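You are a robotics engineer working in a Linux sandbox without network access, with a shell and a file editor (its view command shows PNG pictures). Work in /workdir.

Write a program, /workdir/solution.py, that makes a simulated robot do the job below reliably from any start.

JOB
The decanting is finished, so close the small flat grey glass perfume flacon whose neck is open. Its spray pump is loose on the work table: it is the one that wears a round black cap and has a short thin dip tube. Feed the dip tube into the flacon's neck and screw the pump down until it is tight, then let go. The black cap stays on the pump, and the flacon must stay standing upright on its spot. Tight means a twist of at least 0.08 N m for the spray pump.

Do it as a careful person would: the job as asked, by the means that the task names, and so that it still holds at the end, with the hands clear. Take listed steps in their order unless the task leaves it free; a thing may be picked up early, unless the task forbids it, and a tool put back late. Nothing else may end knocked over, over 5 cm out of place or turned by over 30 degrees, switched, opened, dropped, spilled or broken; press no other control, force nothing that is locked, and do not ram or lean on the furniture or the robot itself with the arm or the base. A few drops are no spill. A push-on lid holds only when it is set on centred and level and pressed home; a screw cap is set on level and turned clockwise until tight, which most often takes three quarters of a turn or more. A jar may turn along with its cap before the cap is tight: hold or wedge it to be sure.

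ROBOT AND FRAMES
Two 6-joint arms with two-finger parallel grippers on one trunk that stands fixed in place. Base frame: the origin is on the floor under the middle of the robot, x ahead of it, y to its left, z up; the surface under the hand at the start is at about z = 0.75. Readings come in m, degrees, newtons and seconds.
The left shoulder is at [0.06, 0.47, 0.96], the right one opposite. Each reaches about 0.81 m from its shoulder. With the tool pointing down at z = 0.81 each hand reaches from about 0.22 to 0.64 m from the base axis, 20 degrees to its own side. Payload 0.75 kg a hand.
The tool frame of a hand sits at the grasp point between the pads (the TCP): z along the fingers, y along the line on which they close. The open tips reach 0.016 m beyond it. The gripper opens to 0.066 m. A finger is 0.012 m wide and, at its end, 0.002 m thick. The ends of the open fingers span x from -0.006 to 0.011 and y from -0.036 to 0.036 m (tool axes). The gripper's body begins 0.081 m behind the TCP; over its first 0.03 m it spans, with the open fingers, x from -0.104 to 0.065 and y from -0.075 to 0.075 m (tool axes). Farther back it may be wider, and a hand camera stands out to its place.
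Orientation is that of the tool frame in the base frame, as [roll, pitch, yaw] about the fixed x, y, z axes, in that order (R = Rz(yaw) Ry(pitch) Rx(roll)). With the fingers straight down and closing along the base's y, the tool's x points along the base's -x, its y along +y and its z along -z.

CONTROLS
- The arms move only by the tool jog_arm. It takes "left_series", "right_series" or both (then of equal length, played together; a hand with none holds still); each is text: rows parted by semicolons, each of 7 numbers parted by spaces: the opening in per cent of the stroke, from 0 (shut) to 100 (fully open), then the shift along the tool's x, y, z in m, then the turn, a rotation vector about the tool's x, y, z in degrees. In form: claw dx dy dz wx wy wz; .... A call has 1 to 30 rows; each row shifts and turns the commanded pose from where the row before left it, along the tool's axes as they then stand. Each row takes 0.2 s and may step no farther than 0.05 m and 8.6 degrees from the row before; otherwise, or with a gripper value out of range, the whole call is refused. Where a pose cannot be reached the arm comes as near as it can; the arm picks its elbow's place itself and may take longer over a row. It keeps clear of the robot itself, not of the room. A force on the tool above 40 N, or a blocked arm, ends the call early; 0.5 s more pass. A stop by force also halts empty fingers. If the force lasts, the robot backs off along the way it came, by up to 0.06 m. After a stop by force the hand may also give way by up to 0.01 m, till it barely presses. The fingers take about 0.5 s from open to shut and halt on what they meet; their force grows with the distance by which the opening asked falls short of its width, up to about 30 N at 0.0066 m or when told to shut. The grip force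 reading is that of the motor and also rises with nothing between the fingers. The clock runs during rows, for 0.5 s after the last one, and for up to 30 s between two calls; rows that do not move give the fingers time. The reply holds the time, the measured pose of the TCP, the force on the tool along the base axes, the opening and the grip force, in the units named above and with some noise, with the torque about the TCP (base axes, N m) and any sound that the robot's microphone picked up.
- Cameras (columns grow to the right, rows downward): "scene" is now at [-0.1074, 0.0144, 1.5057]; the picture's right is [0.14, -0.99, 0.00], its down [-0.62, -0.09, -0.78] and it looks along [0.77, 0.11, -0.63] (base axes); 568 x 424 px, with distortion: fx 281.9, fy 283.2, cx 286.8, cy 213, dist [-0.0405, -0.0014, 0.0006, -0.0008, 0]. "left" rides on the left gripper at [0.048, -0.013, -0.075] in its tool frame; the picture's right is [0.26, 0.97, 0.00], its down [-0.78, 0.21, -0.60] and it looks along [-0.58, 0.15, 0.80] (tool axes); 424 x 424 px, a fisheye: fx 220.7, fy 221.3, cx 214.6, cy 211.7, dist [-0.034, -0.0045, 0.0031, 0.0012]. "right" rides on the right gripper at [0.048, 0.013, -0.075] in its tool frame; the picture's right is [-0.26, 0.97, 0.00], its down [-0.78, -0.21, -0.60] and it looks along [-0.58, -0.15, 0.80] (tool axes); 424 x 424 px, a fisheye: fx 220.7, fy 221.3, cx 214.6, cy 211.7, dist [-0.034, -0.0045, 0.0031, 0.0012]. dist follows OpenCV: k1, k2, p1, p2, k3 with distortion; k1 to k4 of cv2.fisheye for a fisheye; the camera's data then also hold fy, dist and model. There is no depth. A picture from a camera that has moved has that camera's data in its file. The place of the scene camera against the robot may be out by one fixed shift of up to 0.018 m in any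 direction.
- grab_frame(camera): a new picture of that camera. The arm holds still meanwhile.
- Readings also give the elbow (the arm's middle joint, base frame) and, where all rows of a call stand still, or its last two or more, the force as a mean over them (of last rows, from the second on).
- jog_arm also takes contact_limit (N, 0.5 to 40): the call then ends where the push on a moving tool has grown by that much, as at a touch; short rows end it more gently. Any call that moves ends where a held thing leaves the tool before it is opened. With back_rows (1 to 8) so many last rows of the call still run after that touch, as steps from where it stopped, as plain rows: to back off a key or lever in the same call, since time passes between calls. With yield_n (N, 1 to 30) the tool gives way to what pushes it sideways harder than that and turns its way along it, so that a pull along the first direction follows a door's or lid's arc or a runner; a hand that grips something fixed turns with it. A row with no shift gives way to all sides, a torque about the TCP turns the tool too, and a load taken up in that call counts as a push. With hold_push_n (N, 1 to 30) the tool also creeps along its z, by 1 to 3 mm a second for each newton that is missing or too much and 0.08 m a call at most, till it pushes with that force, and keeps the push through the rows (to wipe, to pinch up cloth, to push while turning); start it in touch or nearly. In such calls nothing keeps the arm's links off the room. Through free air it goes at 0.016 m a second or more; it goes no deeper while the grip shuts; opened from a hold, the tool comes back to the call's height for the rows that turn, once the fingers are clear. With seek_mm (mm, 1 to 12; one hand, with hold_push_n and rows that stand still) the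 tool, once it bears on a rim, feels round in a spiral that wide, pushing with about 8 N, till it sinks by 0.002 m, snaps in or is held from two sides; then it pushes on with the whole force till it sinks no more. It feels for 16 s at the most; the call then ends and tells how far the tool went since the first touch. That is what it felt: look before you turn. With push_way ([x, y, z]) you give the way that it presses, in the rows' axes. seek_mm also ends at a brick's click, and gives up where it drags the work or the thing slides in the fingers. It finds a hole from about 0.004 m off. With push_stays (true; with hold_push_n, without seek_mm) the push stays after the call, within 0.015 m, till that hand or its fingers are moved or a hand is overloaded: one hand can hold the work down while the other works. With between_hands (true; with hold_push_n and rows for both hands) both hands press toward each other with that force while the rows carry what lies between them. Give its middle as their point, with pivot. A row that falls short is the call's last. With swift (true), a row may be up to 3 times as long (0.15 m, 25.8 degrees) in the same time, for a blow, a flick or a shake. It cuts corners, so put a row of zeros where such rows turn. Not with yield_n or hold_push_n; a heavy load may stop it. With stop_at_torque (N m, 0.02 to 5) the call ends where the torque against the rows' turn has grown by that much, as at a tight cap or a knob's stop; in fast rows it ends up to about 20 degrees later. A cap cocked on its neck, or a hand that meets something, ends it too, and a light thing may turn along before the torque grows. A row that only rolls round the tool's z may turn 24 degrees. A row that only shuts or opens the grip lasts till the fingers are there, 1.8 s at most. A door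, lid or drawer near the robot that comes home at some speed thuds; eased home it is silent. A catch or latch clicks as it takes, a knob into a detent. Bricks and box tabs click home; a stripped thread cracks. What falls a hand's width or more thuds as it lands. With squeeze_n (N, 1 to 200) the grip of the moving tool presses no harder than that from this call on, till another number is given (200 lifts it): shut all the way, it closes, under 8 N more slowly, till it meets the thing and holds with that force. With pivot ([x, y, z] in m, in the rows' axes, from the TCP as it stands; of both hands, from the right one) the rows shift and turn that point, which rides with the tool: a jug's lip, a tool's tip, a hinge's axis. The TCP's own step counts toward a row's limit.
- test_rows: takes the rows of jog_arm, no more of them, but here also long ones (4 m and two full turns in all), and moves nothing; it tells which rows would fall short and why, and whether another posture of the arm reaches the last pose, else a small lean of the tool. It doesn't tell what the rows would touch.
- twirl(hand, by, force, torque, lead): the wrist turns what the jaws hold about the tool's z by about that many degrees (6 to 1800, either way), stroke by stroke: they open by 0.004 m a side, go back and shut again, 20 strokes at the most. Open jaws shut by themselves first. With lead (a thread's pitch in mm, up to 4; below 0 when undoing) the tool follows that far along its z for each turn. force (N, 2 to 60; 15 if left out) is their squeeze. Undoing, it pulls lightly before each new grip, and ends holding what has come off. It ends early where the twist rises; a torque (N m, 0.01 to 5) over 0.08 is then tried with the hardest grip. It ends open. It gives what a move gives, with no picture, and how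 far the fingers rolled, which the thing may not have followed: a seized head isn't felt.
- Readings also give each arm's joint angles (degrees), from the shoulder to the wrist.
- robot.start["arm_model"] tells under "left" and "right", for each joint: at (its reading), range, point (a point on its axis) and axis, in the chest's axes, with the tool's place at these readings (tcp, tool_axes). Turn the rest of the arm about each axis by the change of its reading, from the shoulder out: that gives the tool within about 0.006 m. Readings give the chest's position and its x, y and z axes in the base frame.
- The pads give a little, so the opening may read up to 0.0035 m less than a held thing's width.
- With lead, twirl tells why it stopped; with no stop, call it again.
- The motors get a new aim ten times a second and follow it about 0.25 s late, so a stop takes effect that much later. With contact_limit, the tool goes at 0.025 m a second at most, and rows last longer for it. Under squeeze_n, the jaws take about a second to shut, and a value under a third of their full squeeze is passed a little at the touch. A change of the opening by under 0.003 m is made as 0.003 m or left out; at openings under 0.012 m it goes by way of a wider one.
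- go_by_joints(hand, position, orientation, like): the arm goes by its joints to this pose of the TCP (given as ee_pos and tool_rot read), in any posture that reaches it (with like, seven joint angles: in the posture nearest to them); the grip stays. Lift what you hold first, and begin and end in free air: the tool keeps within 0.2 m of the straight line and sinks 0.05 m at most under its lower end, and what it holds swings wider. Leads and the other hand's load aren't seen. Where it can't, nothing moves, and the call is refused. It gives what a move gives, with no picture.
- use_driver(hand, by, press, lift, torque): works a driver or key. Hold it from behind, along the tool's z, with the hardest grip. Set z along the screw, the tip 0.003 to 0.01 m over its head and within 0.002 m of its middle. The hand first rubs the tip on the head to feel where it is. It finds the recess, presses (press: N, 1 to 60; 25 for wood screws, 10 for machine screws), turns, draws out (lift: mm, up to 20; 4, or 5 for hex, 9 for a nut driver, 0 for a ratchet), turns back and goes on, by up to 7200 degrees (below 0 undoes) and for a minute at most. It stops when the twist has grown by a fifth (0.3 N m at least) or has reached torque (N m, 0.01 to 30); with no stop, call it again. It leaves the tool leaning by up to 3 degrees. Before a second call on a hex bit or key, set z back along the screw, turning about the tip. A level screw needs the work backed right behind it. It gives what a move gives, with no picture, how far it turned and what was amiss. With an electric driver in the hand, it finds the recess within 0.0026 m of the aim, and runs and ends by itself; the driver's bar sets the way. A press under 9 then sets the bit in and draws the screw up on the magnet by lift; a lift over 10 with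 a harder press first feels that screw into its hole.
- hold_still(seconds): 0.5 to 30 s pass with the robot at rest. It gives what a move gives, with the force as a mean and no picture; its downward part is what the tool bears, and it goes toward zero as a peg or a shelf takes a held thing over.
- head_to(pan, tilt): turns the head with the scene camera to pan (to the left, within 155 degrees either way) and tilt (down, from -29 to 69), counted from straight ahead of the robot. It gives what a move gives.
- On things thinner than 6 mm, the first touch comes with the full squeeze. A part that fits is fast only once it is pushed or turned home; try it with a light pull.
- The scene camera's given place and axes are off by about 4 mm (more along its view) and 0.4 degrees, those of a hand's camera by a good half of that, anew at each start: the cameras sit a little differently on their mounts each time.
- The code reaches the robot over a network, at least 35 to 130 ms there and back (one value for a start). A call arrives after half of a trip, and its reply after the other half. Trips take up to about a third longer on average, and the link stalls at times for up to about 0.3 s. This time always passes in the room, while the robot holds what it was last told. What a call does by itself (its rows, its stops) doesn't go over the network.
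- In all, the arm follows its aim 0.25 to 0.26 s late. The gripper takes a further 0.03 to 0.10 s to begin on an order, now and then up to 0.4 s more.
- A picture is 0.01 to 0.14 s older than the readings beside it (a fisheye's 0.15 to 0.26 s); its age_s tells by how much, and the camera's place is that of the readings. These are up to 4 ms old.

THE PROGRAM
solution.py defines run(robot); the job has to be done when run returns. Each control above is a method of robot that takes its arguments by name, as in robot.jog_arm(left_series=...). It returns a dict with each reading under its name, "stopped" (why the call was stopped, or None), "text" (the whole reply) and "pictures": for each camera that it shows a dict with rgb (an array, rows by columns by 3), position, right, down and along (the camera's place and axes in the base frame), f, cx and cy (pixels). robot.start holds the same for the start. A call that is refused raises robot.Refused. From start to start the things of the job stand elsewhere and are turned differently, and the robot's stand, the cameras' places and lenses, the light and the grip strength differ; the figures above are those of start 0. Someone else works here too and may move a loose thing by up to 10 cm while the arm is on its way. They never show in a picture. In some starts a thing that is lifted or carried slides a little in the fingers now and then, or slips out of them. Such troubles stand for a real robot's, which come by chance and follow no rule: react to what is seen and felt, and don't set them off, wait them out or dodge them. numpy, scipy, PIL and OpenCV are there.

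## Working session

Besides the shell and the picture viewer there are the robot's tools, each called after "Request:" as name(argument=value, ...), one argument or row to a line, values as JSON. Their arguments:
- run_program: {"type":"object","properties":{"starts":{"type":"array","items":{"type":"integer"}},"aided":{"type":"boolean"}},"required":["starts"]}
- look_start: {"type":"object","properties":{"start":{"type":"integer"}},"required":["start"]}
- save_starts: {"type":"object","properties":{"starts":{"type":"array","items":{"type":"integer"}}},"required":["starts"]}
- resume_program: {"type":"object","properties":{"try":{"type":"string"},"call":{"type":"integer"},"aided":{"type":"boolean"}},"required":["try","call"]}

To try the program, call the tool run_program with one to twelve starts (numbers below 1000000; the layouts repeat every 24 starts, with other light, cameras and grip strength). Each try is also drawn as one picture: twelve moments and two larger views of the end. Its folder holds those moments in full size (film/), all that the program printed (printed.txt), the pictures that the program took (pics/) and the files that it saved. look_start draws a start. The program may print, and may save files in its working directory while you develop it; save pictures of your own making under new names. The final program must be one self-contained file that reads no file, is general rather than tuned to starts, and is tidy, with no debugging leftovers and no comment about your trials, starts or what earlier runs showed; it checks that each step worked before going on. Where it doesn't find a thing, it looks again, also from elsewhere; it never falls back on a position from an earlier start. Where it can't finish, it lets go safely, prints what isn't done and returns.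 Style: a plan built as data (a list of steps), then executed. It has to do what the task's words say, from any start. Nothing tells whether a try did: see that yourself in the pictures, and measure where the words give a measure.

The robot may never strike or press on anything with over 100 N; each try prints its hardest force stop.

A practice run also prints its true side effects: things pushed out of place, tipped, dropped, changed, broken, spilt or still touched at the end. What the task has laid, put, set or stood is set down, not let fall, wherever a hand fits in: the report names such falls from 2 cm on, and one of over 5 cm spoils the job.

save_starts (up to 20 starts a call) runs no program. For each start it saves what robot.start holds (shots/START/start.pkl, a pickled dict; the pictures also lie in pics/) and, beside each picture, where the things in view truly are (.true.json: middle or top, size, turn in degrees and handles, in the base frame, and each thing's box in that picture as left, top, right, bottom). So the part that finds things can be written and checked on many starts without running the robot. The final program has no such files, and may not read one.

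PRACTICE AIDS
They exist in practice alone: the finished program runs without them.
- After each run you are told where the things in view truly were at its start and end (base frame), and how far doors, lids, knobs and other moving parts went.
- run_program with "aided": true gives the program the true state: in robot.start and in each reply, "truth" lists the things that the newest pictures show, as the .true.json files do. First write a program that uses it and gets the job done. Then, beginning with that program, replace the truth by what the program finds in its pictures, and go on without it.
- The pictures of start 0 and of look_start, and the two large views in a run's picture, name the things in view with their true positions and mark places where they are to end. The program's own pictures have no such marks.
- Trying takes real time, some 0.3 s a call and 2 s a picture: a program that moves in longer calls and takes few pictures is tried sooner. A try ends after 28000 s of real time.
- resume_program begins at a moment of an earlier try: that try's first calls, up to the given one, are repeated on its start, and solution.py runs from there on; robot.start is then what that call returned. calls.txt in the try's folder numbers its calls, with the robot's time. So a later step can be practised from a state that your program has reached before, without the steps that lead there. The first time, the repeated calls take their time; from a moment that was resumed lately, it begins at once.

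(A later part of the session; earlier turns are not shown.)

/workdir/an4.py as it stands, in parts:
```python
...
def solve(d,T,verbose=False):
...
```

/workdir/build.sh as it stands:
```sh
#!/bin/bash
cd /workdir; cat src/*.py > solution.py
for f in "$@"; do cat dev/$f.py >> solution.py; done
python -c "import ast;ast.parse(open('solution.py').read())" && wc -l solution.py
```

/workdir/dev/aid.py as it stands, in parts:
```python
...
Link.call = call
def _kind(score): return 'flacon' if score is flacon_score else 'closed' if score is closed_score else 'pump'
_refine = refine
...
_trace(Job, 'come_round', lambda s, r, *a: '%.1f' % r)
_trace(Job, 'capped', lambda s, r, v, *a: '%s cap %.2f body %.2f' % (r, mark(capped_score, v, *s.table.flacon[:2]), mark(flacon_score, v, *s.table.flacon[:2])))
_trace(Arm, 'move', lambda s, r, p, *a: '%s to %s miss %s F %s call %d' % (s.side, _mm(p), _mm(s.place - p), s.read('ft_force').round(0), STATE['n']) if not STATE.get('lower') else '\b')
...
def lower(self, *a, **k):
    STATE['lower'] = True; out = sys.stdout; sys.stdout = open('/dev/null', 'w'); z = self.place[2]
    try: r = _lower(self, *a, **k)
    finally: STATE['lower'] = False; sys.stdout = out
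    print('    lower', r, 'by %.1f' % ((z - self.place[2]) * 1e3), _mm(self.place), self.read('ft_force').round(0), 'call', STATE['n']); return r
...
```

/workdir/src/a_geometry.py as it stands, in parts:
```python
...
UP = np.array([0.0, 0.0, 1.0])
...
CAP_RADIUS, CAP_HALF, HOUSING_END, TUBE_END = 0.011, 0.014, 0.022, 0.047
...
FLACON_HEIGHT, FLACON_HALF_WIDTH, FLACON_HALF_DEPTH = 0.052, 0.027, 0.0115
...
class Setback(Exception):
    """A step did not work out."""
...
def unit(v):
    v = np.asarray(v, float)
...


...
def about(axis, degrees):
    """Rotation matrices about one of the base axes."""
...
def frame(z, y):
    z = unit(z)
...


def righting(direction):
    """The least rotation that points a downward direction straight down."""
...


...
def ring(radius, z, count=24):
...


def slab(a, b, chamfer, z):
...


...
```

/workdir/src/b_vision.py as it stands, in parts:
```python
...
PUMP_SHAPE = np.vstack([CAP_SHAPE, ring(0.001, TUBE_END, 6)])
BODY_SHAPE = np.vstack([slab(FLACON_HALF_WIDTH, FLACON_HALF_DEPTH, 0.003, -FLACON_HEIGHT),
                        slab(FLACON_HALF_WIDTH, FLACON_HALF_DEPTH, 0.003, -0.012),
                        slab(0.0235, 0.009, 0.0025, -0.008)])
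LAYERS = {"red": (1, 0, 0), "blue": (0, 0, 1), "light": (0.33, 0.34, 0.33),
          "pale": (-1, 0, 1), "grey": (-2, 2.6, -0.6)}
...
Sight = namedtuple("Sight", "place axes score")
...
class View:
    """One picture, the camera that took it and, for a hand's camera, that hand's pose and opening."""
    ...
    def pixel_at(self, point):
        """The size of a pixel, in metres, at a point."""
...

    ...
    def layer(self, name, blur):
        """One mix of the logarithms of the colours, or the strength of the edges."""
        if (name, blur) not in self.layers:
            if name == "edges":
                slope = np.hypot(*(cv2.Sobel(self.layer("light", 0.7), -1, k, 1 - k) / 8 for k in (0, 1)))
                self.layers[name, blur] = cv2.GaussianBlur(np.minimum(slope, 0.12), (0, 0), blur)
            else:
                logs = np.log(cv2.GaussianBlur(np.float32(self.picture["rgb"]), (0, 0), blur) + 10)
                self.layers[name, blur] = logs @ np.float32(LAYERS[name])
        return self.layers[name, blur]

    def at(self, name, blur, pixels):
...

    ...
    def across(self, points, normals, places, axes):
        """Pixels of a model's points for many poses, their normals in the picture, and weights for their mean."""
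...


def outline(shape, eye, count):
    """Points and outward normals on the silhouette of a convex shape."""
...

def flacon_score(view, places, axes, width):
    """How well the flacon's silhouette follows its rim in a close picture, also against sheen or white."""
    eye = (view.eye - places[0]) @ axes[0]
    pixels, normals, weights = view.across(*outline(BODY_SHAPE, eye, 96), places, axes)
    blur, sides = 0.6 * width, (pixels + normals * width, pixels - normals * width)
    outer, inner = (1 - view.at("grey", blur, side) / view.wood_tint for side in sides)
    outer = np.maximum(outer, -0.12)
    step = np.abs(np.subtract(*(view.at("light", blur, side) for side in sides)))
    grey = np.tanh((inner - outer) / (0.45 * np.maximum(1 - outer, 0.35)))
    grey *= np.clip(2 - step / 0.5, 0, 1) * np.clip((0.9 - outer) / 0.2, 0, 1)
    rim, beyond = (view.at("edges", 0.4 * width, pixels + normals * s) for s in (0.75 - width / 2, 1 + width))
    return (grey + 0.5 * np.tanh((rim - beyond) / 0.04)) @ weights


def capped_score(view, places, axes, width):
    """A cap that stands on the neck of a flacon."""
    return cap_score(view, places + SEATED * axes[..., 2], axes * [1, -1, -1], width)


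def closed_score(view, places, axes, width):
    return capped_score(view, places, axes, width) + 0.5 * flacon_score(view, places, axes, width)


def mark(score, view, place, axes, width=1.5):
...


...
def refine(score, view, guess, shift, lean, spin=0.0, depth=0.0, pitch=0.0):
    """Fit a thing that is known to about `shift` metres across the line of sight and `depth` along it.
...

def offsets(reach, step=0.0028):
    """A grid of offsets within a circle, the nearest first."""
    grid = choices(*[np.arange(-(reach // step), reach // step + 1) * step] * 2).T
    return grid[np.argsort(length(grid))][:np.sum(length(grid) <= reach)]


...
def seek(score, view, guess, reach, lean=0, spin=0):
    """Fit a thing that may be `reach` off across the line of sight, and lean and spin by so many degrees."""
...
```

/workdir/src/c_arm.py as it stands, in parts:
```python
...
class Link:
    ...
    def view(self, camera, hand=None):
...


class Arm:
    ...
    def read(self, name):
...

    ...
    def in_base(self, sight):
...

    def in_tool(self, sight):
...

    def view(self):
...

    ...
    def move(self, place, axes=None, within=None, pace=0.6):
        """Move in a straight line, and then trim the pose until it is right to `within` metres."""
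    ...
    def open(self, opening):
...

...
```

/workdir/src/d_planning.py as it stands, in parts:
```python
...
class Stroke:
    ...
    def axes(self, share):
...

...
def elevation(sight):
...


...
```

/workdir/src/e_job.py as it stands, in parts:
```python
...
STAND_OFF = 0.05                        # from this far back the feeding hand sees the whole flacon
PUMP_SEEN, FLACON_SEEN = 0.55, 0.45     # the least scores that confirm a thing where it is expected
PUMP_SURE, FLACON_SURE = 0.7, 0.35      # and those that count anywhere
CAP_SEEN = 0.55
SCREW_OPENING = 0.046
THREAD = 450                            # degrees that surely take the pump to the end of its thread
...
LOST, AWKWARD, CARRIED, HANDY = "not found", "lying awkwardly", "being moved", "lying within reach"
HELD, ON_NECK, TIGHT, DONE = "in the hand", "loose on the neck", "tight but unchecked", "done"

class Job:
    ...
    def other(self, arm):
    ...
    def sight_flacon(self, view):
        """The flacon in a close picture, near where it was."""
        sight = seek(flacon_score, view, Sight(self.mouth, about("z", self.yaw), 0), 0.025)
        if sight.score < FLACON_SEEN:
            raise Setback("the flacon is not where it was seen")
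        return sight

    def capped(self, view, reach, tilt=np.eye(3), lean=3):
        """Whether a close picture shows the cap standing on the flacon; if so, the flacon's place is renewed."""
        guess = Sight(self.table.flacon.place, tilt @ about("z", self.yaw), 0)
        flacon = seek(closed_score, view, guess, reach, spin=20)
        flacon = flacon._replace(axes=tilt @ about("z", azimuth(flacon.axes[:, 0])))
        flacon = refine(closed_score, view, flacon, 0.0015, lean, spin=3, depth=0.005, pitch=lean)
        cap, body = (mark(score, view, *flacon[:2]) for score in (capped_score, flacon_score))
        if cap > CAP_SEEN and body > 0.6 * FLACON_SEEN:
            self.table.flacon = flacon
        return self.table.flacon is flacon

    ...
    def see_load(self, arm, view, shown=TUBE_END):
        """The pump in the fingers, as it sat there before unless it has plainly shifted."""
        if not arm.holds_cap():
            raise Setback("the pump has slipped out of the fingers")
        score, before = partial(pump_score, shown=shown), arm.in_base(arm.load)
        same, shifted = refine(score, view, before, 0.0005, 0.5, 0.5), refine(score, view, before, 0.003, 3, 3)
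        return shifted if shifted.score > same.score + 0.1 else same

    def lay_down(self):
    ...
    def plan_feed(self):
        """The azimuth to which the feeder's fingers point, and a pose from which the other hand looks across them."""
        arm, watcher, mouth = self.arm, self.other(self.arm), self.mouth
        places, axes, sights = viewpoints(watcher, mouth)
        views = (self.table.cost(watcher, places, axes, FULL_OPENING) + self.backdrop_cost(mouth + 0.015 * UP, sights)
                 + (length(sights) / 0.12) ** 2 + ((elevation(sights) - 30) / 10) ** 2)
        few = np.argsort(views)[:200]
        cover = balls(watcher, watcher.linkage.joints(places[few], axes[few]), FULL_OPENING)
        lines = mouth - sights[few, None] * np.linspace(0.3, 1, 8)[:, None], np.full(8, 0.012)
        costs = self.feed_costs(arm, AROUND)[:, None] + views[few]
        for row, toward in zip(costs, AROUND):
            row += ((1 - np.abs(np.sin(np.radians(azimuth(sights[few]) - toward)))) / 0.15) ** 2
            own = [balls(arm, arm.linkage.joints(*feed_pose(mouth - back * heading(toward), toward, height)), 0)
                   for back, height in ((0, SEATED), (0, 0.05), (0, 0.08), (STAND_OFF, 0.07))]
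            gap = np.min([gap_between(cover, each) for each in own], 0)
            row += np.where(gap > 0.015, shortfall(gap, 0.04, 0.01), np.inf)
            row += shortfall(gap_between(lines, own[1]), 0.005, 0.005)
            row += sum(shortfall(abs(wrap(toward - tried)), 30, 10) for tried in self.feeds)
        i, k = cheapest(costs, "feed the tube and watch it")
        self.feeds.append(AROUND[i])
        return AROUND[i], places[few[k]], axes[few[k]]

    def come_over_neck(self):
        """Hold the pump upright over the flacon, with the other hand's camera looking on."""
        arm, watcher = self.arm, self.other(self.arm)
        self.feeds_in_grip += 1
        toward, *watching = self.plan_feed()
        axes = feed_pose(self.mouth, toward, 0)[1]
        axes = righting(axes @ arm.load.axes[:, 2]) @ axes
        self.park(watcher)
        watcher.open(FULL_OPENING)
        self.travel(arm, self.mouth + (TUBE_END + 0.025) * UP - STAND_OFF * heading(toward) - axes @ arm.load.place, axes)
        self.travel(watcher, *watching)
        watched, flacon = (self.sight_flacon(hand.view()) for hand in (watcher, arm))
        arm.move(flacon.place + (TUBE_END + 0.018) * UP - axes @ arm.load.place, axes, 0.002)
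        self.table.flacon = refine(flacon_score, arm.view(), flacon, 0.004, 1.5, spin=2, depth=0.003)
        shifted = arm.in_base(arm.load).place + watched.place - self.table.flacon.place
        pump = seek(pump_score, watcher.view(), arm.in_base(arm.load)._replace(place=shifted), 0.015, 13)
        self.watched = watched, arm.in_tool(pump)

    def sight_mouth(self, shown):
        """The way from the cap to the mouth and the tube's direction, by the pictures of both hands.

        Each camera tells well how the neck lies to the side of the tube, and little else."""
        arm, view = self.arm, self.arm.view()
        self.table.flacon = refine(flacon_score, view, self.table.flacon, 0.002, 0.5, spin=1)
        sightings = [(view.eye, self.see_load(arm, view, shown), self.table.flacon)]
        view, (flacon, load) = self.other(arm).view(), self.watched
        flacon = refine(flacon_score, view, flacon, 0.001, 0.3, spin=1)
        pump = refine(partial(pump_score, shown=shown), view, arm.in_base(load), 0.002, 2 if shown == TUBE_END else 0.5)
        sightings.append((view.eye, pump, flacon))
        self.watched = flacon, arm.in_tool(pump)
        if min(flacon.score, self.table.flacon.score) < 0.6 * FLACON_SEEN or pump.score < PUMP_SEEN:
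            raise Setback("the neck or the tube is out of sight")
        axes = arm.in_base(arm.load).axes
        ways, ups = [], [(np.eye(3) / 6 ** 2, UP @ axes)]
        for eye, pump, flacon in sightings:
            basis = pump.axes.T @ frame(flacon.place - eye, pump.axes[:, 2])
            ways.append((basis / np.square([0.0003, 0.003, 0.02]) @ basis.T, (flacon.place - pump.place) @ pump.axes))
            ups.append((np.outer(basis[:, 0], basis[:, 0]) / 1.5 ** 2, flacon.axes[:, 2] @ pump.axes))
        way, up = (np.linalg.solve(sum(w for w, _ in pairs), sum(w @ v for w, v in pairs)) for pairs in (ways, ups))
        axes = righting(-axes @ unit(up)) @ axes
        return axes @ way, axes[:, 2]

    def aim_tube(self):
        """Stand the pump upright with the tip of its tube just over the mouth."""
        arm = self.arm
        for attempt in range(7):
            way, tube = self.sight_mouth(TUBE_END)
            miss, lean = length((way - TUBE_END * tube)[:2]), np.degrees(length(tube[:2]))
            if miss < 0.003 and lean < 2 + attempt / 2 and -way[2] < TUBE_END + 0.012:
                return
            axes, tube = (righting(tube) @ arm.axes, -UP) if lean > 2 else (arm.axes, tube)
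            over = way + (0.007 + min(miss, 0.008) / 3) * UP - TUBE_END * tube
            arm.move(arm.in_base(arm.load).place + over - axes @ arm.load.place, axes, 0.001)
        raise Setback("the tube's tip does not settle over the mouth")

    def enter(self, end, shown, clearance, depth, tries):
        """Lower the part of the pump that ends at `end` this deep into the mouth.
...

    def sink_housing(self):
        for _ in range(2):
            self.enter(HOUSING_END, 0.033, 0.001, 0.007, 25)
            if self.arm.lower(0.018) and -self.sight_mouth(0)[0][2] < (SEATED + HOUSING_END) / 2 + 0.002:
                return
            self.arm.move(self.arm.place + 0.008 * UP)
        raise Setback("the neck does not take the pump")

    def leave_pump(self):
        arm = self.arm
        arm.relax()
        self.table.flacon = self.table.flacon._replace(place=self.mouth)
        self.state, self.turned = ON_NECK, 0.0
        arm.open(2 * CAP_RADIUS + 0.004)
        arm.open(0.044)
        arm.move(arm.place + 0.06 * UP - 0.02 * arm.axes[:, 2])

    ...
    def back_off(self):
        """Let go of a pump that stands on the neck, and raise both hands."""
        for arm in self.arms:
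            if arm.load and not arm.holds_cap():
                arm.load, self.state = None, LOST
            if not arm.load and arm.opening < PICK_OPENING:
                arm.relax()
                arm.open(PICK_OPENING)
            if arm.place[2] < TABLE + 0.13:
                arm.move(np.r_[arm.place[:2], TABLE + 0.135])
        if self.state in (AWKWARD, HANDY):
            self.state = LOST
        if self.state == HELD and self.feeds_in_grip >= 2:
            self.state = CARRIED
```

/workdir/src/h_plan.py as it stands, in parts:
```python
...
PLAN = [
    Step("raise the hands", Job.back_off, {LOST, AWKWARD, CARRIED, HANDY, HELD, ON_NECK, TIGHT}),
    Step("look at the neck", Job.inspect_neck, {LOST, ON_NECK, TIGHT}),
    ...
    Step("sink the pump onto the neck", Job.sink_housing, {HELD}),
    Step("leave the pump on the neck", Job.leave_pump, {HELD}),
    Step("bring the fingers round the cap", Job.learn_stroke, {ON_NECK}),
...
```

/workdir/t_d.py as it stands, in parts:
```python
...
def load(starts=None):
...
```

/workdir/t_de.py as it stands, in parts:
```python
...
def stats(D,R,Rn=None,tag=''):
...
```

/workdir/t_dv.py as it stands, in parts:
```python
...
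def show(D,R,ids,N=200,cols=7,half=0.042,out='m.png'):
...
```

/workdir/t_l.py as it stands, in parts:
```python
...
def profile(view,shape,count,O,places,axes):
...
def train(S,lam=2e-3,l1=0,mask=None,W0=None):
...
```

View /workdir/m.png

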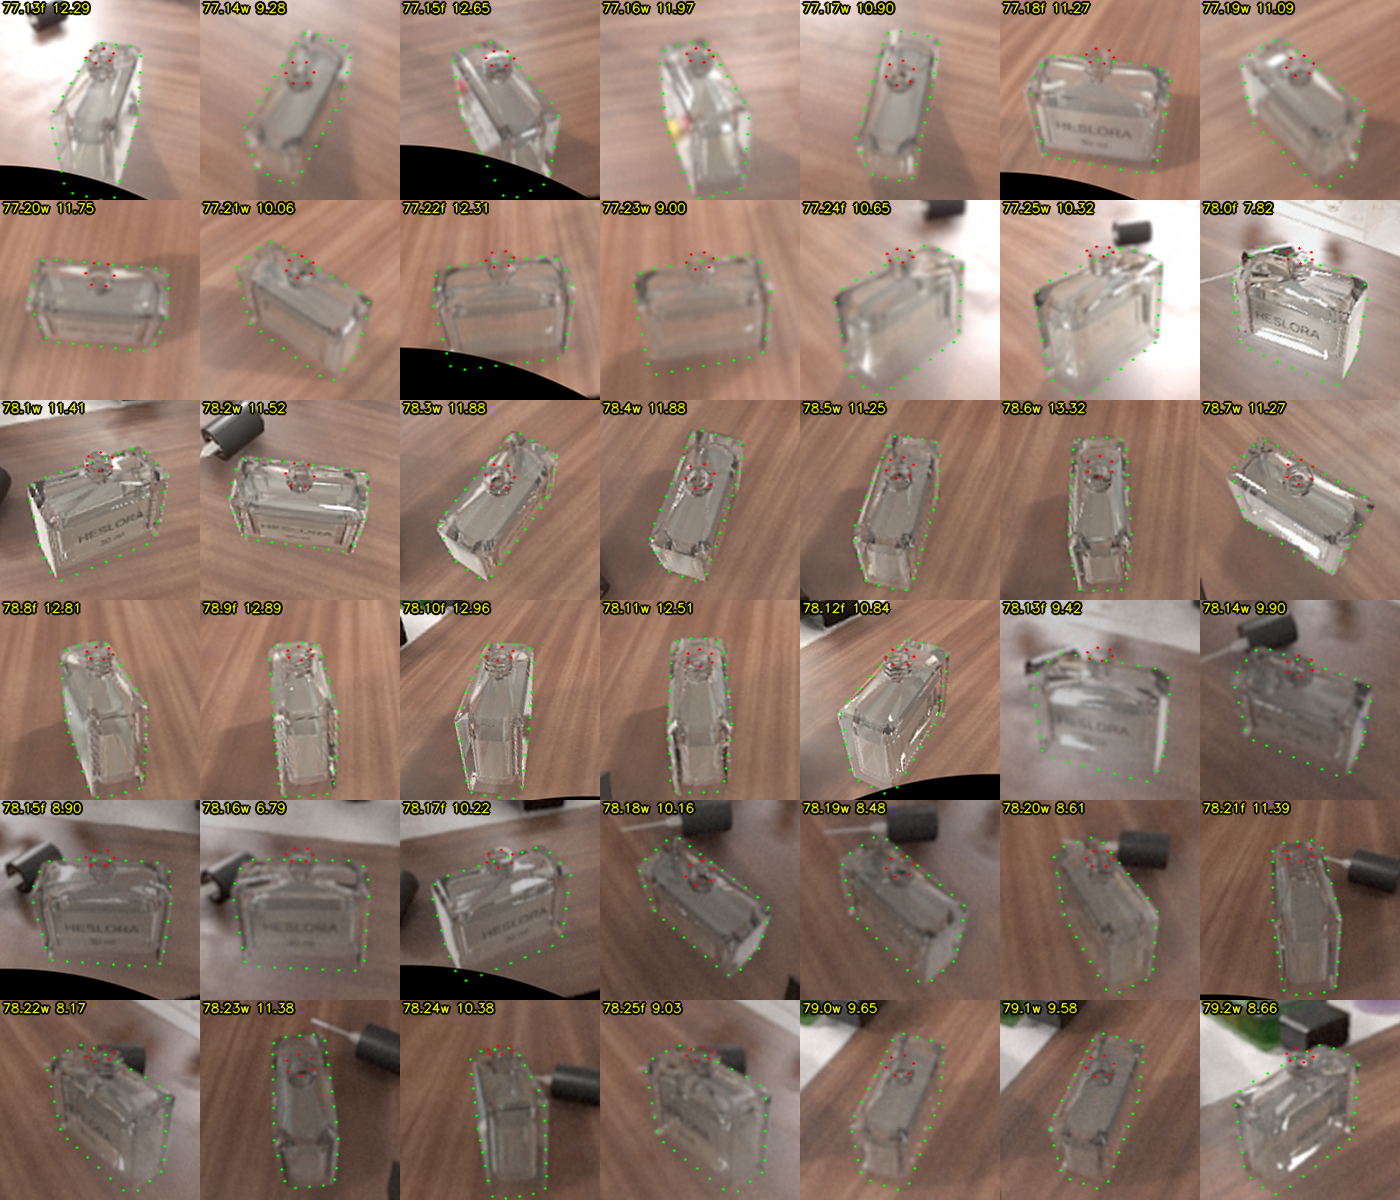

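```bash
cd /workdir && python - <<'E'
from t_dv import *
D=load(); R=pickle.load(open('lab.pkl','rb'))
show(D,R,[(72,1),(82,1),(78,1),(77,8),(78,10),(78,2)],N=440,cols=3,half=0.036)
E
```

```text
(no output)
```

View /workdir/m.png

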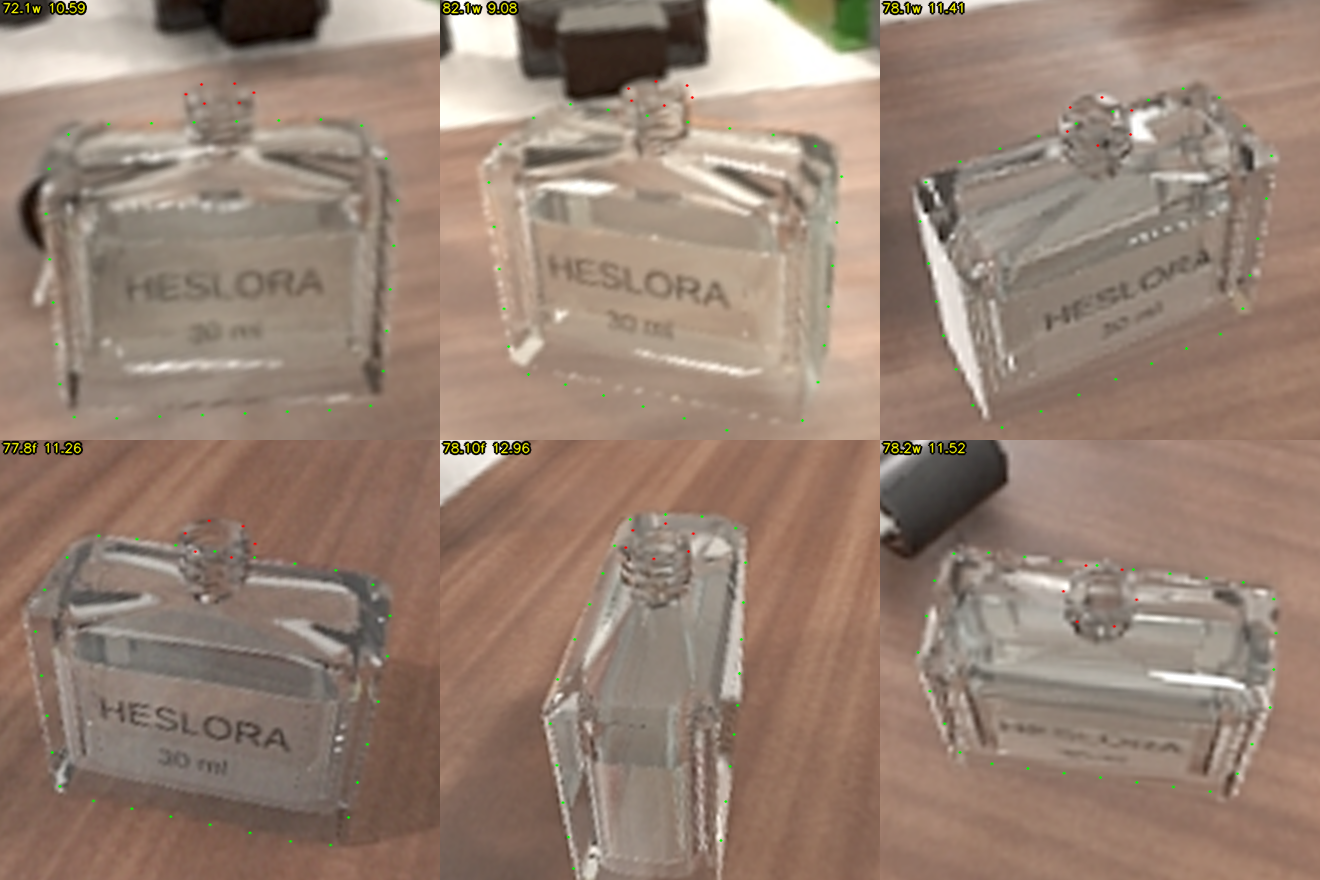

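```bash
cd /workdir && cat > t_l2.py <<'E'
import t_l
from t_l import *
import sys
BODY_SHAPE = np.vstack([slab(FLACON_HALF_WIDTH, FLACON_HALF_DEPTH, 0.003, -0.0508),slab(FLACON_HALF_WIDTH, FLACON_HALF_DEPTH, 0.003, -0.0115),slab(0.0235, 0.009, 0.0025, -0.0075)])
NECK_SHAPE=np.vstack([ring(0.0048,0),ring(0.0048,-0.007)])
OB=np.array([-3.5,-1.8,-0.6,0.6,1.8,3.2,5.5]); ON=np.array([-2,-0.8,0.8,2,3.5])
def prof(view,shape,count,O,places,axes,scale=1):
    eye=(view.eye-places[0])@axes[0]; pts,nrm=outline(shape,eye,count)
    pixels,normals,w=view.across(pts,nrm,places,axes); px=view.pixel_at(places[0]+shape.mean(0))
    P=(np.float32(pixels)[:,:,None]+np.float32(normals[:,None]*(O*0.001*scale/px)[:,None])).reshape(len(places),-1,2)
    g,L=(view.at(n,b*scale,P).reshape(len(places),count,-1) for n,b in(('grey',1.0),('light',0.7)))
    g=1-g/np.float32(view.wood_tint); gr=np.maximum(g[...,-1:],-0.12)
    gd=np.tanh((g[...,:-1]-gr)/(0.45*np.maximum(1-gr,0.35)))*np.clip((1.0-gr)/0.2,0,1)
    f=np.concatenate([gd,np.tanh(np.diff(L)/0.12),np.tanh(np.abs(np.diff(g))/0.2),np.tanh(np.abs(np.diff(L))/0.12)],-1)
    return np.einsum('npf,p->nf',f,np.float32(w))
def feats(view,places,axes,scale=1): return np.hstack([prof(view,BODY_SHAPE,64,OB,places,axes,scale),prof(view,NECK_SHAPE,32,ON,places,axes,scale)])
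t_l.feats=feats
if __name__=='__main__':
    ids=[p['id'] for p in D]; R=pickle.load(open('lab.pkl','rb')); Rn=dict(R)
    with Pool(2) as P:
        for it in range(3):
            S=P.map(samples,[(k,R[i]) for k,i in enumerate(ids)]); W,l=train(S,lam=1e-3); print(l,flush=True)
            R=dict(zip(ids,P.map(relabel,[(k,W,R[i]) for k,i in enumerate(ids)]))); stats(D,R,Rn,'labels %d'%it)
            pickle.dump({i:(*r[:2],r[2]-1e3) for i,r in R.items()},open('lab2.pkl','wb')); pickle.dump((W,S),open('W2.pkl','wb'))
    np.set_printoptions(precision=1,linewidth=200)
    print(W[:24].reshape(4,-1)); print(W[24:].reshape(4,-1))
E
export OMP_NUM_THREADS=1 OPENBLAS_NUM_THREADS=1; time python t_l2.py && python t_dn.py lab2.pkl 1 307 4
```

```text
5.01467466003461
labels 0       depth   0.2 ± 3.3 yaw   1.0 ± 2.4 lean   0.4 ± 2.1 | across 50/80/95% [0.1 0.3 0.6] up   0.1 ± 0.3 [0.4 0.8]
4.981800165324491
labels 1       depth   0.5 ± 3.3 yaw   1.0 ± 2.4 lean   0.4 ± 2.1 | across 50/80/95% [0.2 0.4 0.7] up   0.1 ± 0.3 [0.4 0.8]
4.980270566622267
labels 2       depth   0.5 ± 3.3 yaw   1.0 ± 2.4 lean   0.5 ± 2.1 | across 50/80/95% [0.2 0.4 0.7] up   0.1 ± 0.3 [0.4 0.9]
[[ 1.3  1.7  1.  -0.7 -1.9 -2.1]
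 [-0.6  0.9  0.4  0.4 -0.1  0.3]
 [ 0.2  1.5  3.4  1.7 -0.6 -2.9]
 [ 0.3  0.5  1.7  1.1 -1.3 -1.7]]
[[ 1.1  0.3 -0.4 -0.2]
 [-0.5  2.6  1.8 -1.3]
 [-0.6  1.4  1.4 -0.3]
 [-1.1  1.4  1.8 -1.1]]
real	2m18.161s
user	4m16.329s
sys	0m4.471s
```

View /workdir/m.png

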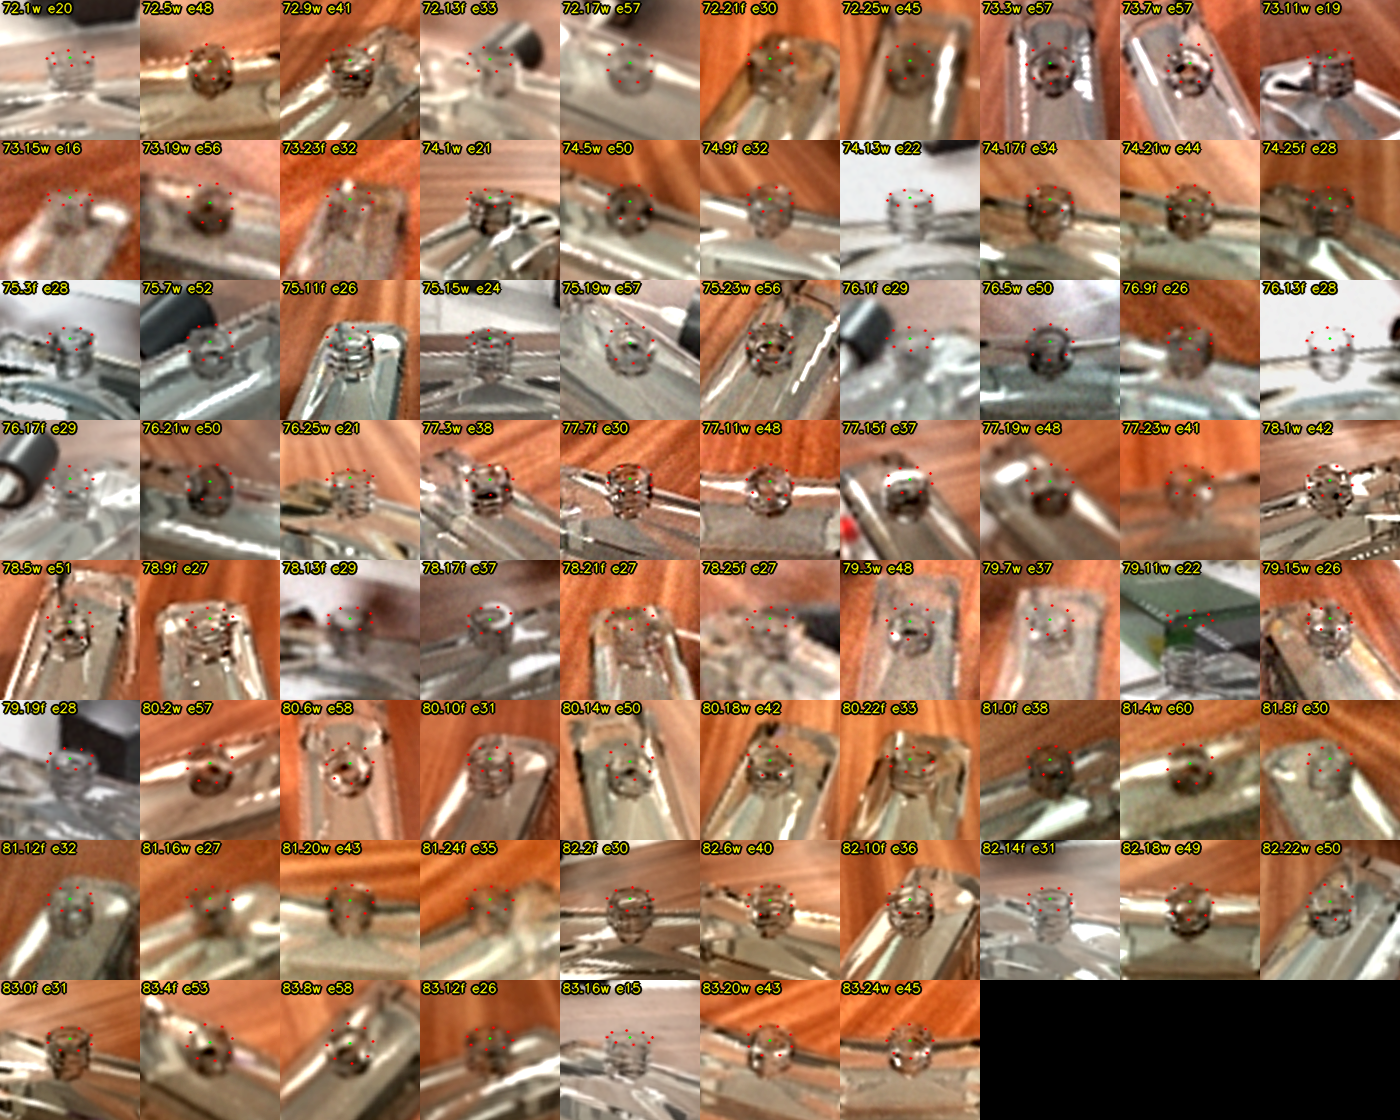

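```bash
cd /workdir && cp -r src src_030 && python - <<'E'
import re
s=open('src/b_vision.py').read()
s=s.replace('''BODY_SHAPE = np.vstack([slab(FLACON_HALF_WIDTH, FLACON_HALF_DEPTH, 0.003, -FLACON_HEIGHT),
                        slab(FLACON_HALF_WIDTH, FLACON_HALF_DEPTH, 0.003, -0.012),
                        slab(0.0235, 0.009, 0.0025, -0.008)])
''','''BODY_SHAPE = np.vstack([slab(FLACON_HALF_WIDTH, FLACON_HALF_DEPTH, 0.003, 0.001 - FLACON_HEIGHT),
                        slab(FLACON_HALF_WIDTH, FLACON_HALF_DEPTH, 0.003, -0.0115),
                        slab(0.0235, 0.009, 0.0025, -0.0075)])
NECK_SHAPE = np.vstack([ring(0.0048, 0), ring(0.0048, -0.007)])

# How glass looks across its outline: stations in mm, from the inside outward, and what each step from one to the
# next counts if it begins greyer than the last station, grows brighter, changes its tint or changes its brightness.
Profile = namedtuple("Profile", "shape count stations weights")
BODY = Profile(BODY_SHAPE, 64, [-3.5, -1.8, -0.6, 0.6, 1.8, 3.2, 5.5],
               [[0.13, 0.17, 0.10, -0.07, -0.19, -0.21],
                [-0.06, 0.09, 0.04, 0.04, -0.01, 0.03],
                [0.02, 0.15, 0.34, 0.17, -0.06, -0.29],
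                [0.03, 0.05, 0.17, 0.11, -0.13, -0.17]])
NECK = Profile(NECK_SHAPE, 32, [-2.0, -0.8, 0.8, 2.0, 3.5],
               [[0.11, 0.03, -0.04, -0.02],
                [-0.05, 0.26, 0.18, -0.13],
                [-0.06, 0.14, 0.14, -0.03],
                [-0.11, 0.14, 0.18, -0.11]])
''')
s=s.replace('''        """One mix of the logarithms of the colours, or the strength of the edges."""
        if (name, blur) not in self.layers:
            if name == "edges":
                slope = np.hypot(*(cv2.Sobel(self.layer("light", 0.7), -1, k, 1 - k) / 8 for k in (0, 1)))
                self.layers[name, blur] = cv2.GaussianBlur(np.minimum(slope, 0.12), (0, 0), blur)
            else:
                logs = np.log(cv2.GaussianBlur(np.float32(self.picture["rgb"]), (0, 0), blur) + 10)
                self.layers[name, blur] = logs @ np.float32(LAYERS[name])
''','''        """One mix of the logarithms of the colours."""
        if (name, blur) not in self.layers:
            logs = np.log(cv2.GaussianBlur(np.float32(self.picture["rgb"]), (0, 0), blur) + 10)
            self.layers[name, blur] = logs @ np.float32(LAYERS[name])
''')
a=s.index('def flacon_score'); b=s.index('def capped_score')
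s=s[:a]+'''def profile_score(profile, view, places, axes, width):
    """How well a close picture follows the profile of a glass part's outline."""
    eye, scale = (view.eye - places[0]) @ axes[0], max(1.0, width / 1.5)
    pixels, normals, weights = view.across(*outline(profile.shape, eye, profile.count), places, axes)
    stations = np.array(profile.stations) * 0.001 * scale / view.pixel_at(places[0] + profile.shape.mean(0))
    pixels = np.float32(pixels)[:, :, None] + np.float32(normals[:, None] * stations[:, None])
    grey, light = (view.at(name, blur * scale, pixels.reshape(len(places), -1, 2)).reshape(pixels.shape[:3])
                   for name, blur in (("grey", 1.0), ("light", 0.7)))
    tint = grey / np.float32(view.wood_tint)
    outer = np.minimum(tint[..., -1:], 1.12)
    greyer = np.tanh((outer - tint[..., :-1]) / (0.45 * np.maximum(outer, 0.35))) * np.clip(outer / 0.2, 0, 1)
    brighter = np.tanh(np.diff(light) / 0.12)
    marks = np.concatenate([greyer, brighter, np.tanh(np.abs(np.diff(tint)) / 0.2), np.abs(brighter)], -1)
    return marks @ np.float32(profile.weights).ravel() @ weights


def body_score(view, places, axes, width):
    return profile_score(BODY, view, places, axes, width)


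def open_score(view, places, axes, width):
    """The flacon with its bare neck."""
    return body_score(view, places, axes, width) + profile_score(NECK, view, places, axes, width)


'''+s[b:]
s=s.replace("capped_score(view, places, axes, width) + 0.5 * flacon_score(view, places, axes, width)","capped_score(view, places, axes, width) + body_score(view, places, axes, width)")
open('src/b_vision.py','w').write(s)
E
cat > t_d3.py <<'E'
import t_d
from t_d import *
from t_de import stats
import time,sys
from multiprocessing import Pool
D=load(); L=pickle.load(open('lab2.pkl','rb'))
def guess(k):
    F=D[k]['F']; r=np.random.default_rng(k)
    return Sight(np.array(F['centre'])+0.026*UP+r.standard_normal(3)*[0.006,0.006,0],about('z',F['yaw']+4*r.standard_normal()),0)
def one(a):
    k,name=a; p=D[k]; v=View(p,p['hand']); return tuple(eval(name)(v,guess(k)))
def v0(v,g): return seek(open_score,v,g,0.035)
def v1(v,g): return refine(open_score,v,v0(v,g),0.001,1.5,spin=2,depth=0.003,pitch=1)
def v2(v,g): return seek(body_score,v,g,0.035)
def v3(v,g): return refine(open_score,v,v2(v,g),0.002,1.5,spin=2,depth=0.003,pitch=1)
if __name__=='__main__':
  for name in sys.argv[1:]:
    t=time.time()
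    with Pool(2) as P: R=dict(zip([p['id'] for p in D],P.map(one,[(k,name) for k in range(len(D))])))
    X=stats(D,R,L,name+' %.2fs'%((time.time()-t)*2/len(D))); pickle.dump(R,open(name+'.pkl','wb'))
    sc=np.array([R[p['id']][2] for p in D]); bad=(np.abs(X[:,5])>1.5)|(np.abs(X[:,6])>3)
    print('  scores',np.percentile(sc,[1,5,25,50]).round(2),'bad',['%d.%d e%d %.2f (%.0f,%.0f)'%(*D[k]['id'],X[k,4],sc[k],X[k,5],X[k,6]) for k in np.flatnonzero(bad)])
E
export OMP_NUM_THREADS=1 OPENBLAS_NUM_THREADS=1; python t_d3.py v0 v1 v2 v3
```

```text
v0 0.24s       depth   0.9 ± 5.4 yaw   1.3 ± 2.9 lean   0.5 ± 2.5 | across 50/80/95% [0.1 0.3 1.8] up   0.1 ± 0.2 [0.4 2.7]
  scores [0.7  0.78 0.93 1.03] bad ['72.6 e32 0.80 (4,-8)', '72.13 e30 0.78 (6,-6)', '75.2 e46 0.73 (-2,-1)', '75.4 e36 0.66 (28,11)', '75.13 e31 0.67 (-0,-4)', '76.1 e28 0.78 (-8,-3)', '76.17 e28 0.78 (-7,-3)', '78.0 e32 0.73 (-6,0)', '78.16 e29 0.63 (-4,-5)', '78.22 e28 0.80 (12,-2)', '78.23 e50 1.01 (1,6)', '79.2 e29 0.73 (-1,-6)', '79.8 e6 0.81 (-20,-40)', '79.12 e28 0.88 (5,-14)', '79.13 e29 0.87 (-2,-14)', '79.19 e27 0.70 (8,-4)', '82.1 e15 0.81 (3,-12)', '82.25 e32 0.92 (-16,-14)', '83.14 e26 1.03 (-2,-1)', '83.15 e17 0.89 (-2,-0)']
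v1 0.36s       depth   0.9 ± 5.7 yaw   1.3 ± 2.9 lean   0.5 ± 2.5 | across 50/80/95% [0.1 0.3 1.5] up   0.1 ± 0.2 [0.4 3. ]
  scores [0.7  0.78 0.94 1.04] bad ['72.6 e33 0.83 (4,-7)', '72.13 e30 0.78 (6,-6)', '75.4 e36 0.68 (28,11)', '75.13 e32 0.69 (-0,-3)', '75.14 e31 0.77 (-1,-5)', '76.1 e28 0.79 (-8,-3)', '76.17 e28 0.77 (-7,-3)', '78.0 e32 0.75 (-6,0)', '78.16 e29 0.64 (-5,-4)', '78.22 e28 0.83 (12,-2)', '78.23 e50 1.03 (2,6)', '79.2 e29 0.70 (-1,-6)', '79.8 e6 0.81 (-20,-40)', '79.12 e28 0.88 (5,-14)', '79.13 e29 0.87 (-2,-14)', '79.19 e27 0.73 (8,-3)', '82.1 e14 0.81 (3,-13)', '82.20 e60 1.05 (-2,0)', '82.25 e32 0.98 (-16,-15)', '83.14 e26 1.03 (-2,-1)', '83.15 e18 0.91 (-2,-0)']
v2 0.19s       depth  -0.0 ± 5.1 yaw   1.1 ± 2.9 lean   0.6 ± 2.3 | across 50/80/95% [0.5 1.2 3.1] up   0.3 ± 0.8 [1.1 2.5]
  scores [0.37 0.43 0.57 0.66] bad ['72.2 e37 0.60 (-2,1)', '72.5 e48 0.48 (-2,1)', '72.6 e36 0.55 (2,0)', '72.7 e58 0.54 (-2,1)', '72.13 e33 0.43 (4,1)', '72.18 e62 0.54 (-2,2)', '72.19 e62 0.57 (-5,-1)', '73.13 e28 0.50 (-2,0)', '73.14 e28 0.52 (-4,1)', '73.16 e31 0.71 (2,-2)', '74.1 e21 0.60 (-3,1)', '74.2 e29 0.57 (-2,1)', '75.2 e44 0.48 (-1,-7)', '75.3 e28 0.37 (5,-3)', '75.4 e28 0.31 (8,-6)', '75.6 e58 0.40 (3,-4)', '75.8 e56 0.70 (-3,-2)', '75.10 e57 0.69 (2,-1)', '75.13 e30 0.35 (-1,-7)', '75.14 e32 0.46 (5,-2)', '75.15 e22 0.59 (0,-4)', '75.19 e57 0.42 (2,-0)', '75.20 e56 0.48 (-4,-1)', '75.21 e57 0.50 (2,-2)', '75.24 e28 0.73 (2,0)', '75.25 e23 0.50 (3,1)', '76.1 e29 0.48 (-2,0)', '76.2 e31 0.51 (-1,5)', '76.16 e29 0.47 (-3,4)', '77.10 e38 0.67 (-2,0)', '77.14 e58 0.41 (3,-0)', '78.13 e29 0.44 (3,1)', '78.14 e50 0.39 (3,3)', '78.16 e27 0.36 (-1,-8)', '78.21 e28 0.86 (2,1)', '78.22 e28 0.46 (2,-1)', '78.24 e18 0.78 (2,-1)', '78.25 e27 0.54 (2,0)', '79.1 e49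 0.61 (2,-0)', '79.5 e21 0.53 (2,3)', '79.6 e19 0.51 (3,-0)', '79.8 e24 0.47 (-2,-0)', '79.11 e21 0.38 (-7,-3)', '79.14 e25 0.65 (2,-0)', '79.16 e56 0.58 (-0,-4)', '79.18 e26 0.44 (1,-4)', '79.20 e54 0.55 (2,0)', '80.12 e21 0.83 (-2,1)', '80.21 e34 0.79 (-2,0)', '81.1 e22 0.55 (4,0)', '81.14 e38 0.47 (2,-0)', '82.9 e35 0.71 (2,-0)', '82.20 e59 0.74 (-3,-1)', '82.21 e60 0.71 (2,0)', '83.6 e60 0.58 (-4,-1)', '83.16 e15 0.57 (-2,0)']
v3 0.29s       depth   0.6 ± 5.9 yaw   1.2 ± 2.9 lean   0.6 ± 2.7 | across 50/80/95% [0.1 0.4 1.1] up   0.1 ± 0.2 [0.4 1.8]
  scores [0.62 0.76 0.92 1.04] bad ['75.2 e45 0.77 (-2,-4)', '75.4 e30 0.61 (7,-0)', '75.6 e59 0.60 (7,-2)', '75.13 e31 0.68 (0,-5)', '75.14 e32 0.63 (6,-2)', '78.16 e29 0.61 (-3,-4)', '78.22 e29 0.74 (-2,0)', '79.11 e21 0.71 (-5,-4)', '80.1 e59 0.82 (-0,4)', '80.22 e32 0.97 (2,-3)', '82.1 e20 0.76 (2,1)', '82.9 e34 0.85 (1,-3)', '82.20 e60 1.03 (-2,0)', '83.15 e17 0.90 (-2,-0)']
```

```bash
cd /workdir && python - <<'E'
s=open('src/e_job.py').read()
def rep(a,b):
    global s
    assert s.count(a)==1,(s.count(a),a); s=s.replace(a,b)
rep('''PUMP_SEEN, FLACON_SEEN = 0.55, 0.45     # the least scores that confirm a thing where it is expected
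PUMP_SURE, FLACON_SURE = 0.7, 0.35      # and those that count anywhere
CAP_SEEN = 0.55
''','''PUMP_SURE, FLACON_SURE = 0.7, 0.35      # the least scores that count anywhere on the table
PUMP_SEEN, FLACON_SEEN = 0.55, 0.6      # and those that confirm a thing where it is expected
CAP_SEEN, BODY_SEEN = 0.55, 0.25
''')
rep('''        sight = seek(flacon_score, view, Sight(self.mouth, about("z", self.yaw), 0), 0.025)
''','''        sight = seek(body_score, view, Sight(self.mouth, about("z", self.yaw), 0), 0.03, spin=10)
        sight = refine(open_score, view, sight, 0.002, 1.5, spin=2, depth=0.003, pitch=1)
''')
rep('''for score in (capped_score, flacon_score))
        if cap > CAP_SEEN and body > 0.6 * FLACON_SEEN:''','''for score in (capped_score, body_score))
        if cap > CAP_SEEN and body > BODY_SEEN:''')
rep('''        score, before = partial(pump_score, shown=shown), arm.in_base(arm.load)
        same, shifted = refine(score, view, before, 0.0005, 0.5, 0.5), refine(score, view, before, 0.003, 3, 3)
        return shifted if shifted.score > same.score + 0.1 else same
''','''        return track(partial(pump_score, shown=shown), view, arm.in_base(arm.load), 0.0005)
''')
rep("((elevation(sights) - 30) / 10) ** 2","((elevation(sights) - 36) / 9) ** 2")
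rep('''        self.table.flacon = refine(flacon_score, arm.view(), flacon, 0.004, 1.5, spin=2, depth=0.003)
''','''        flacon = refine(body_score, view := arm.view(), flacon, 0.004, 1.5, spin=2, depth=0.002)
        self.table.flacon = refine(open_score, view, flacon, 0.0015, 1, spin=1, depth=0.002)
''')
a=s.index('    def sight_mouth'); b=s.index('    def aim_tube')
s=s[:a]+'''    def sight_mouth(self, shown):
        """The way from the cap to the mouth and the tube's direction, by the pictures of both hands.

        Each camera tells well how the neck lies to the side of the tube, and poorly how far behind it."""
        arm, view, score = self.arm, self.arm.view(), open_score if shown else body_score
        self.table.flacon = refine(score, view, self.table.flacon, 0.0015, 0.4, spin=0.5, depth=0.0005)
        sightings = [(view.eye, self.see_load(arm, view, shown), self.table.flacon)]
        view, (flacon, load) = self.other(arm).view(), self.watched
        flacon, whole = track(score, view, flacon, 0.0001), shown == TUBE_END
        pump = refine(partial(pump_score, shown=shown), view, arm.in_base(load), 0.002, 2 if whole else 0.5, depth=0.002 * whole)
        sightings.append((view.eye, pump, flacon))
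        self.watched = flacon, arm.in_tool(pump)
        if shown and (min(flacon.score, self.table.flacon.score) < 0.75 * FLACON_SEEN or pump.score < PUMP_SEEN):
            raise Setback("the neck or the tube is out of sight")
        axes = arm.in_base(arm.load).axes
        ways, ups = [], [(np.eye(3) / 5 ** 2, UP @ axes)]
        for eye, pump, flacon in sightings:
            basis = pump.axes.T @ frame(pump.place + shown * pump.axes[:, 2] - eye, pump.axes[:, 2])
            ways.append((basis / np.square([0.0003, 0.0015, 0.008]) @ basis.T, (flacon.place - pump.place) @ pump.axes))
            ups.append((np.outer(basis[:, 0], basis[:, 0]) / 1.5 ** 2, flacon.axes[:, 2] @ pump.axes))
        way, up = (np.linalg.solve(sum(w for w, _ in pairs), sum(w @ v for w, v in pairs)) for pairs in (ways, ups))
        axes = righting(-axes @ unit(up)) @ axes
        return axes @ way, axes[:, 2]

'''+s[b:]
a=s.index('    def sink_housing'); b=s.index('    def leave_pump')
s=s[:a]+'''    def sink_housing(self):
        """Bring the pump down onto the thread; from then on the flacon would come along if it were lifted."""
        for _ in range(2):
            self.enter(HOUSING_END, 0.033, 0.001, 0.007, 25)
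            self.state = SUNK
            self.arm.lower(0.016)
            if -self.sight_mouth(0)[0][2] < HOUSING_END - 0.004:
                return
            self.state = HELD
            self.arm.move(self.arm.place + 0.006 * UP)
        raise Setback("the neck does not take the pump")

'''+s[b:]
rep('''HELD, ON_NECK, TIGHT, DONE = "in the hand", "loose on the neck", "tight but unchecked", "done"''',
'''HELD, SUNK, ON_NECK = "in the hand", "held on the neck", "loose on the neck"
TIGHT, DONE = "tight but unchecked", "done"''')
rep('''        """Let go of a pump that stands on the neck, and raise both hands."""
''','''        """Let go of a pump that stands on the neck, and raise both hands."""
        if self.state == SUNK:
            self.leave_pump()
''')
open('src/e_job.py','w').write(s)

s=open('src/b_vision.py').read()
rep('''def offsets(''','''def track(score, view, before, play):
    """A thing within `play` metres of where it was before, unless it has plainly shifted."""
    same, shifted = refine(score, view, before, play, 1000 * play, 1000 * play), refine(score, view, before, 0.003, 3, 3)
    return shifted if shifted.score > same.score + 0.1 else same


def offsets(''')
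open('src/b_vision.py','w').write(s)

s=open('src/h_plan.py').read()
rep("{LOST, AWKWARD, CARRIED, HANDY, HELD, ON_NECK, TIGHT}","{LOST, AWKWARD, CARRIED, HANDY, HELD, SUNK, ON_NECK, TIGHT}")
rep("Job.leave_pump, {HELD}","Job.leave_pump, {SUNK}")
open('src/h_plan.py','w').write(s)

s=open('dev/aid.py').read()
rep("'flacon' if score is flacon_score else","'flacon' if score in (body_score, open_score) else")
rep("mark(flacon_score,","mark(body_score,")
open('dev/aid.py','w').write(s)
E
python --version; cat t_c.py; ./build.sh aid
```

```text
Python 3.13.15
from tools import *
import sys
exec(source('ab'))
def sight(view,prev,reach):
    up=Sight(prev.place,about('z',azimuth(prev.axes[:,0])),0)
    rough=scan(closed_score,view,prev.place+offsets(reach)@frame(prev.place-view.eye,UP).T[:2],prev.axes)
    rough=ranked(scan(closed_score,view,rough.place[None],prev.axes@about('z',a)) for a in range(-40,41,8))[0]
    rough=refine(closed_score,view,rough,0.003,3,spin=4,depth=0.006,pitch=3)
    return refine(closed_score,view,rough,0.001,1,spin=2,depth=0.003,pitch=2)
ims=[]
for a in sys.argv[1:]:
    run,k=a.split(':'); L,P=pickle.load(open(glob.glob(f'runs/{run}/log.pkl')[0],'rb')); prev=None
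    for n in map(int,k.split(',')):
        v=View(P[n],P[n].get('hand')); T=P[n]['truth']; true=T['F'][0]+0.026*UP
        s=sight(v,prev or Sight(true,about('z',T['F'][1]),0),0.012 if prev else 0.03); prev=s
        cs=cap_score(v,(s.place+SEATED*s.axes[:,2])[None],(s.axes*[1,-1,-1])[None],1.5)[0]
        c2=refine(cap_score,v,Sight(s.place+SEATED*s.axes[:,2],s.axes*[1,-1,-1],0),0.001,2,depth=0.003,pitch=2)
        tool=lambda p:((p-v.hand[0])@v.hand[1]*1e3).round(1)
        print(run,n,'%.2f cap %.2f'%(s.score,cs),'err',((s.place-true)*1e3).round(1),'lean',np.degrees(s.axes[:2,2]).round(1),'yaw %.0f'%wrap(azimuth(s.axes[:,0])-T['F'][1],180),'tool',tool(s.place+SEATED*s.axes[:,2]),'| cap alone %.2f'%c2.score,tool(c2.place),np.degrees(-c2.axes[:2,2]).round(1))
        half=0.055;N=250
        Pc=s.place-0.012*UP; al=unit(Pc-v.eye); r=unit(np.cross(al,UP)); d=np.cross(al,r); gg=np.linspace(-half,half,N)
        im=cv2.remap(v.picture['rgb'],np.float32(v.project(Pc+gg[None,:,None]*r+gg[:,None,None]*d)),None,cv2.INTER_CUBIC); im=np.uint8(255*(im/255.)**0.6)
        for shape,col in ((BODY_SHAPE,(0,255,0)),(CAP_SHAPE*[1,1,-1]+SEATED*UP,(0,200,255))):
            Q=outline(shape,(v.eye-s.place)@s.axes,36)[0]; D=s.place+Q@s.axes.T-v.eye; D=D/(D@al)[:,None]*length(Pc-v.eye)
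            for x,y in zip(D@r,D@d): cv2.circle(im,(int((x+half)/2/half*(N-1)*16),int((y+half)/2/half*(N-1)*16)),13,col,-1,cv2.LINE_AA,4)
        ims.append(label(im,'%s %d %.2f'%(run[-2:],n,s.score)))
mont(ims,6,1)
1629 solution.py
```

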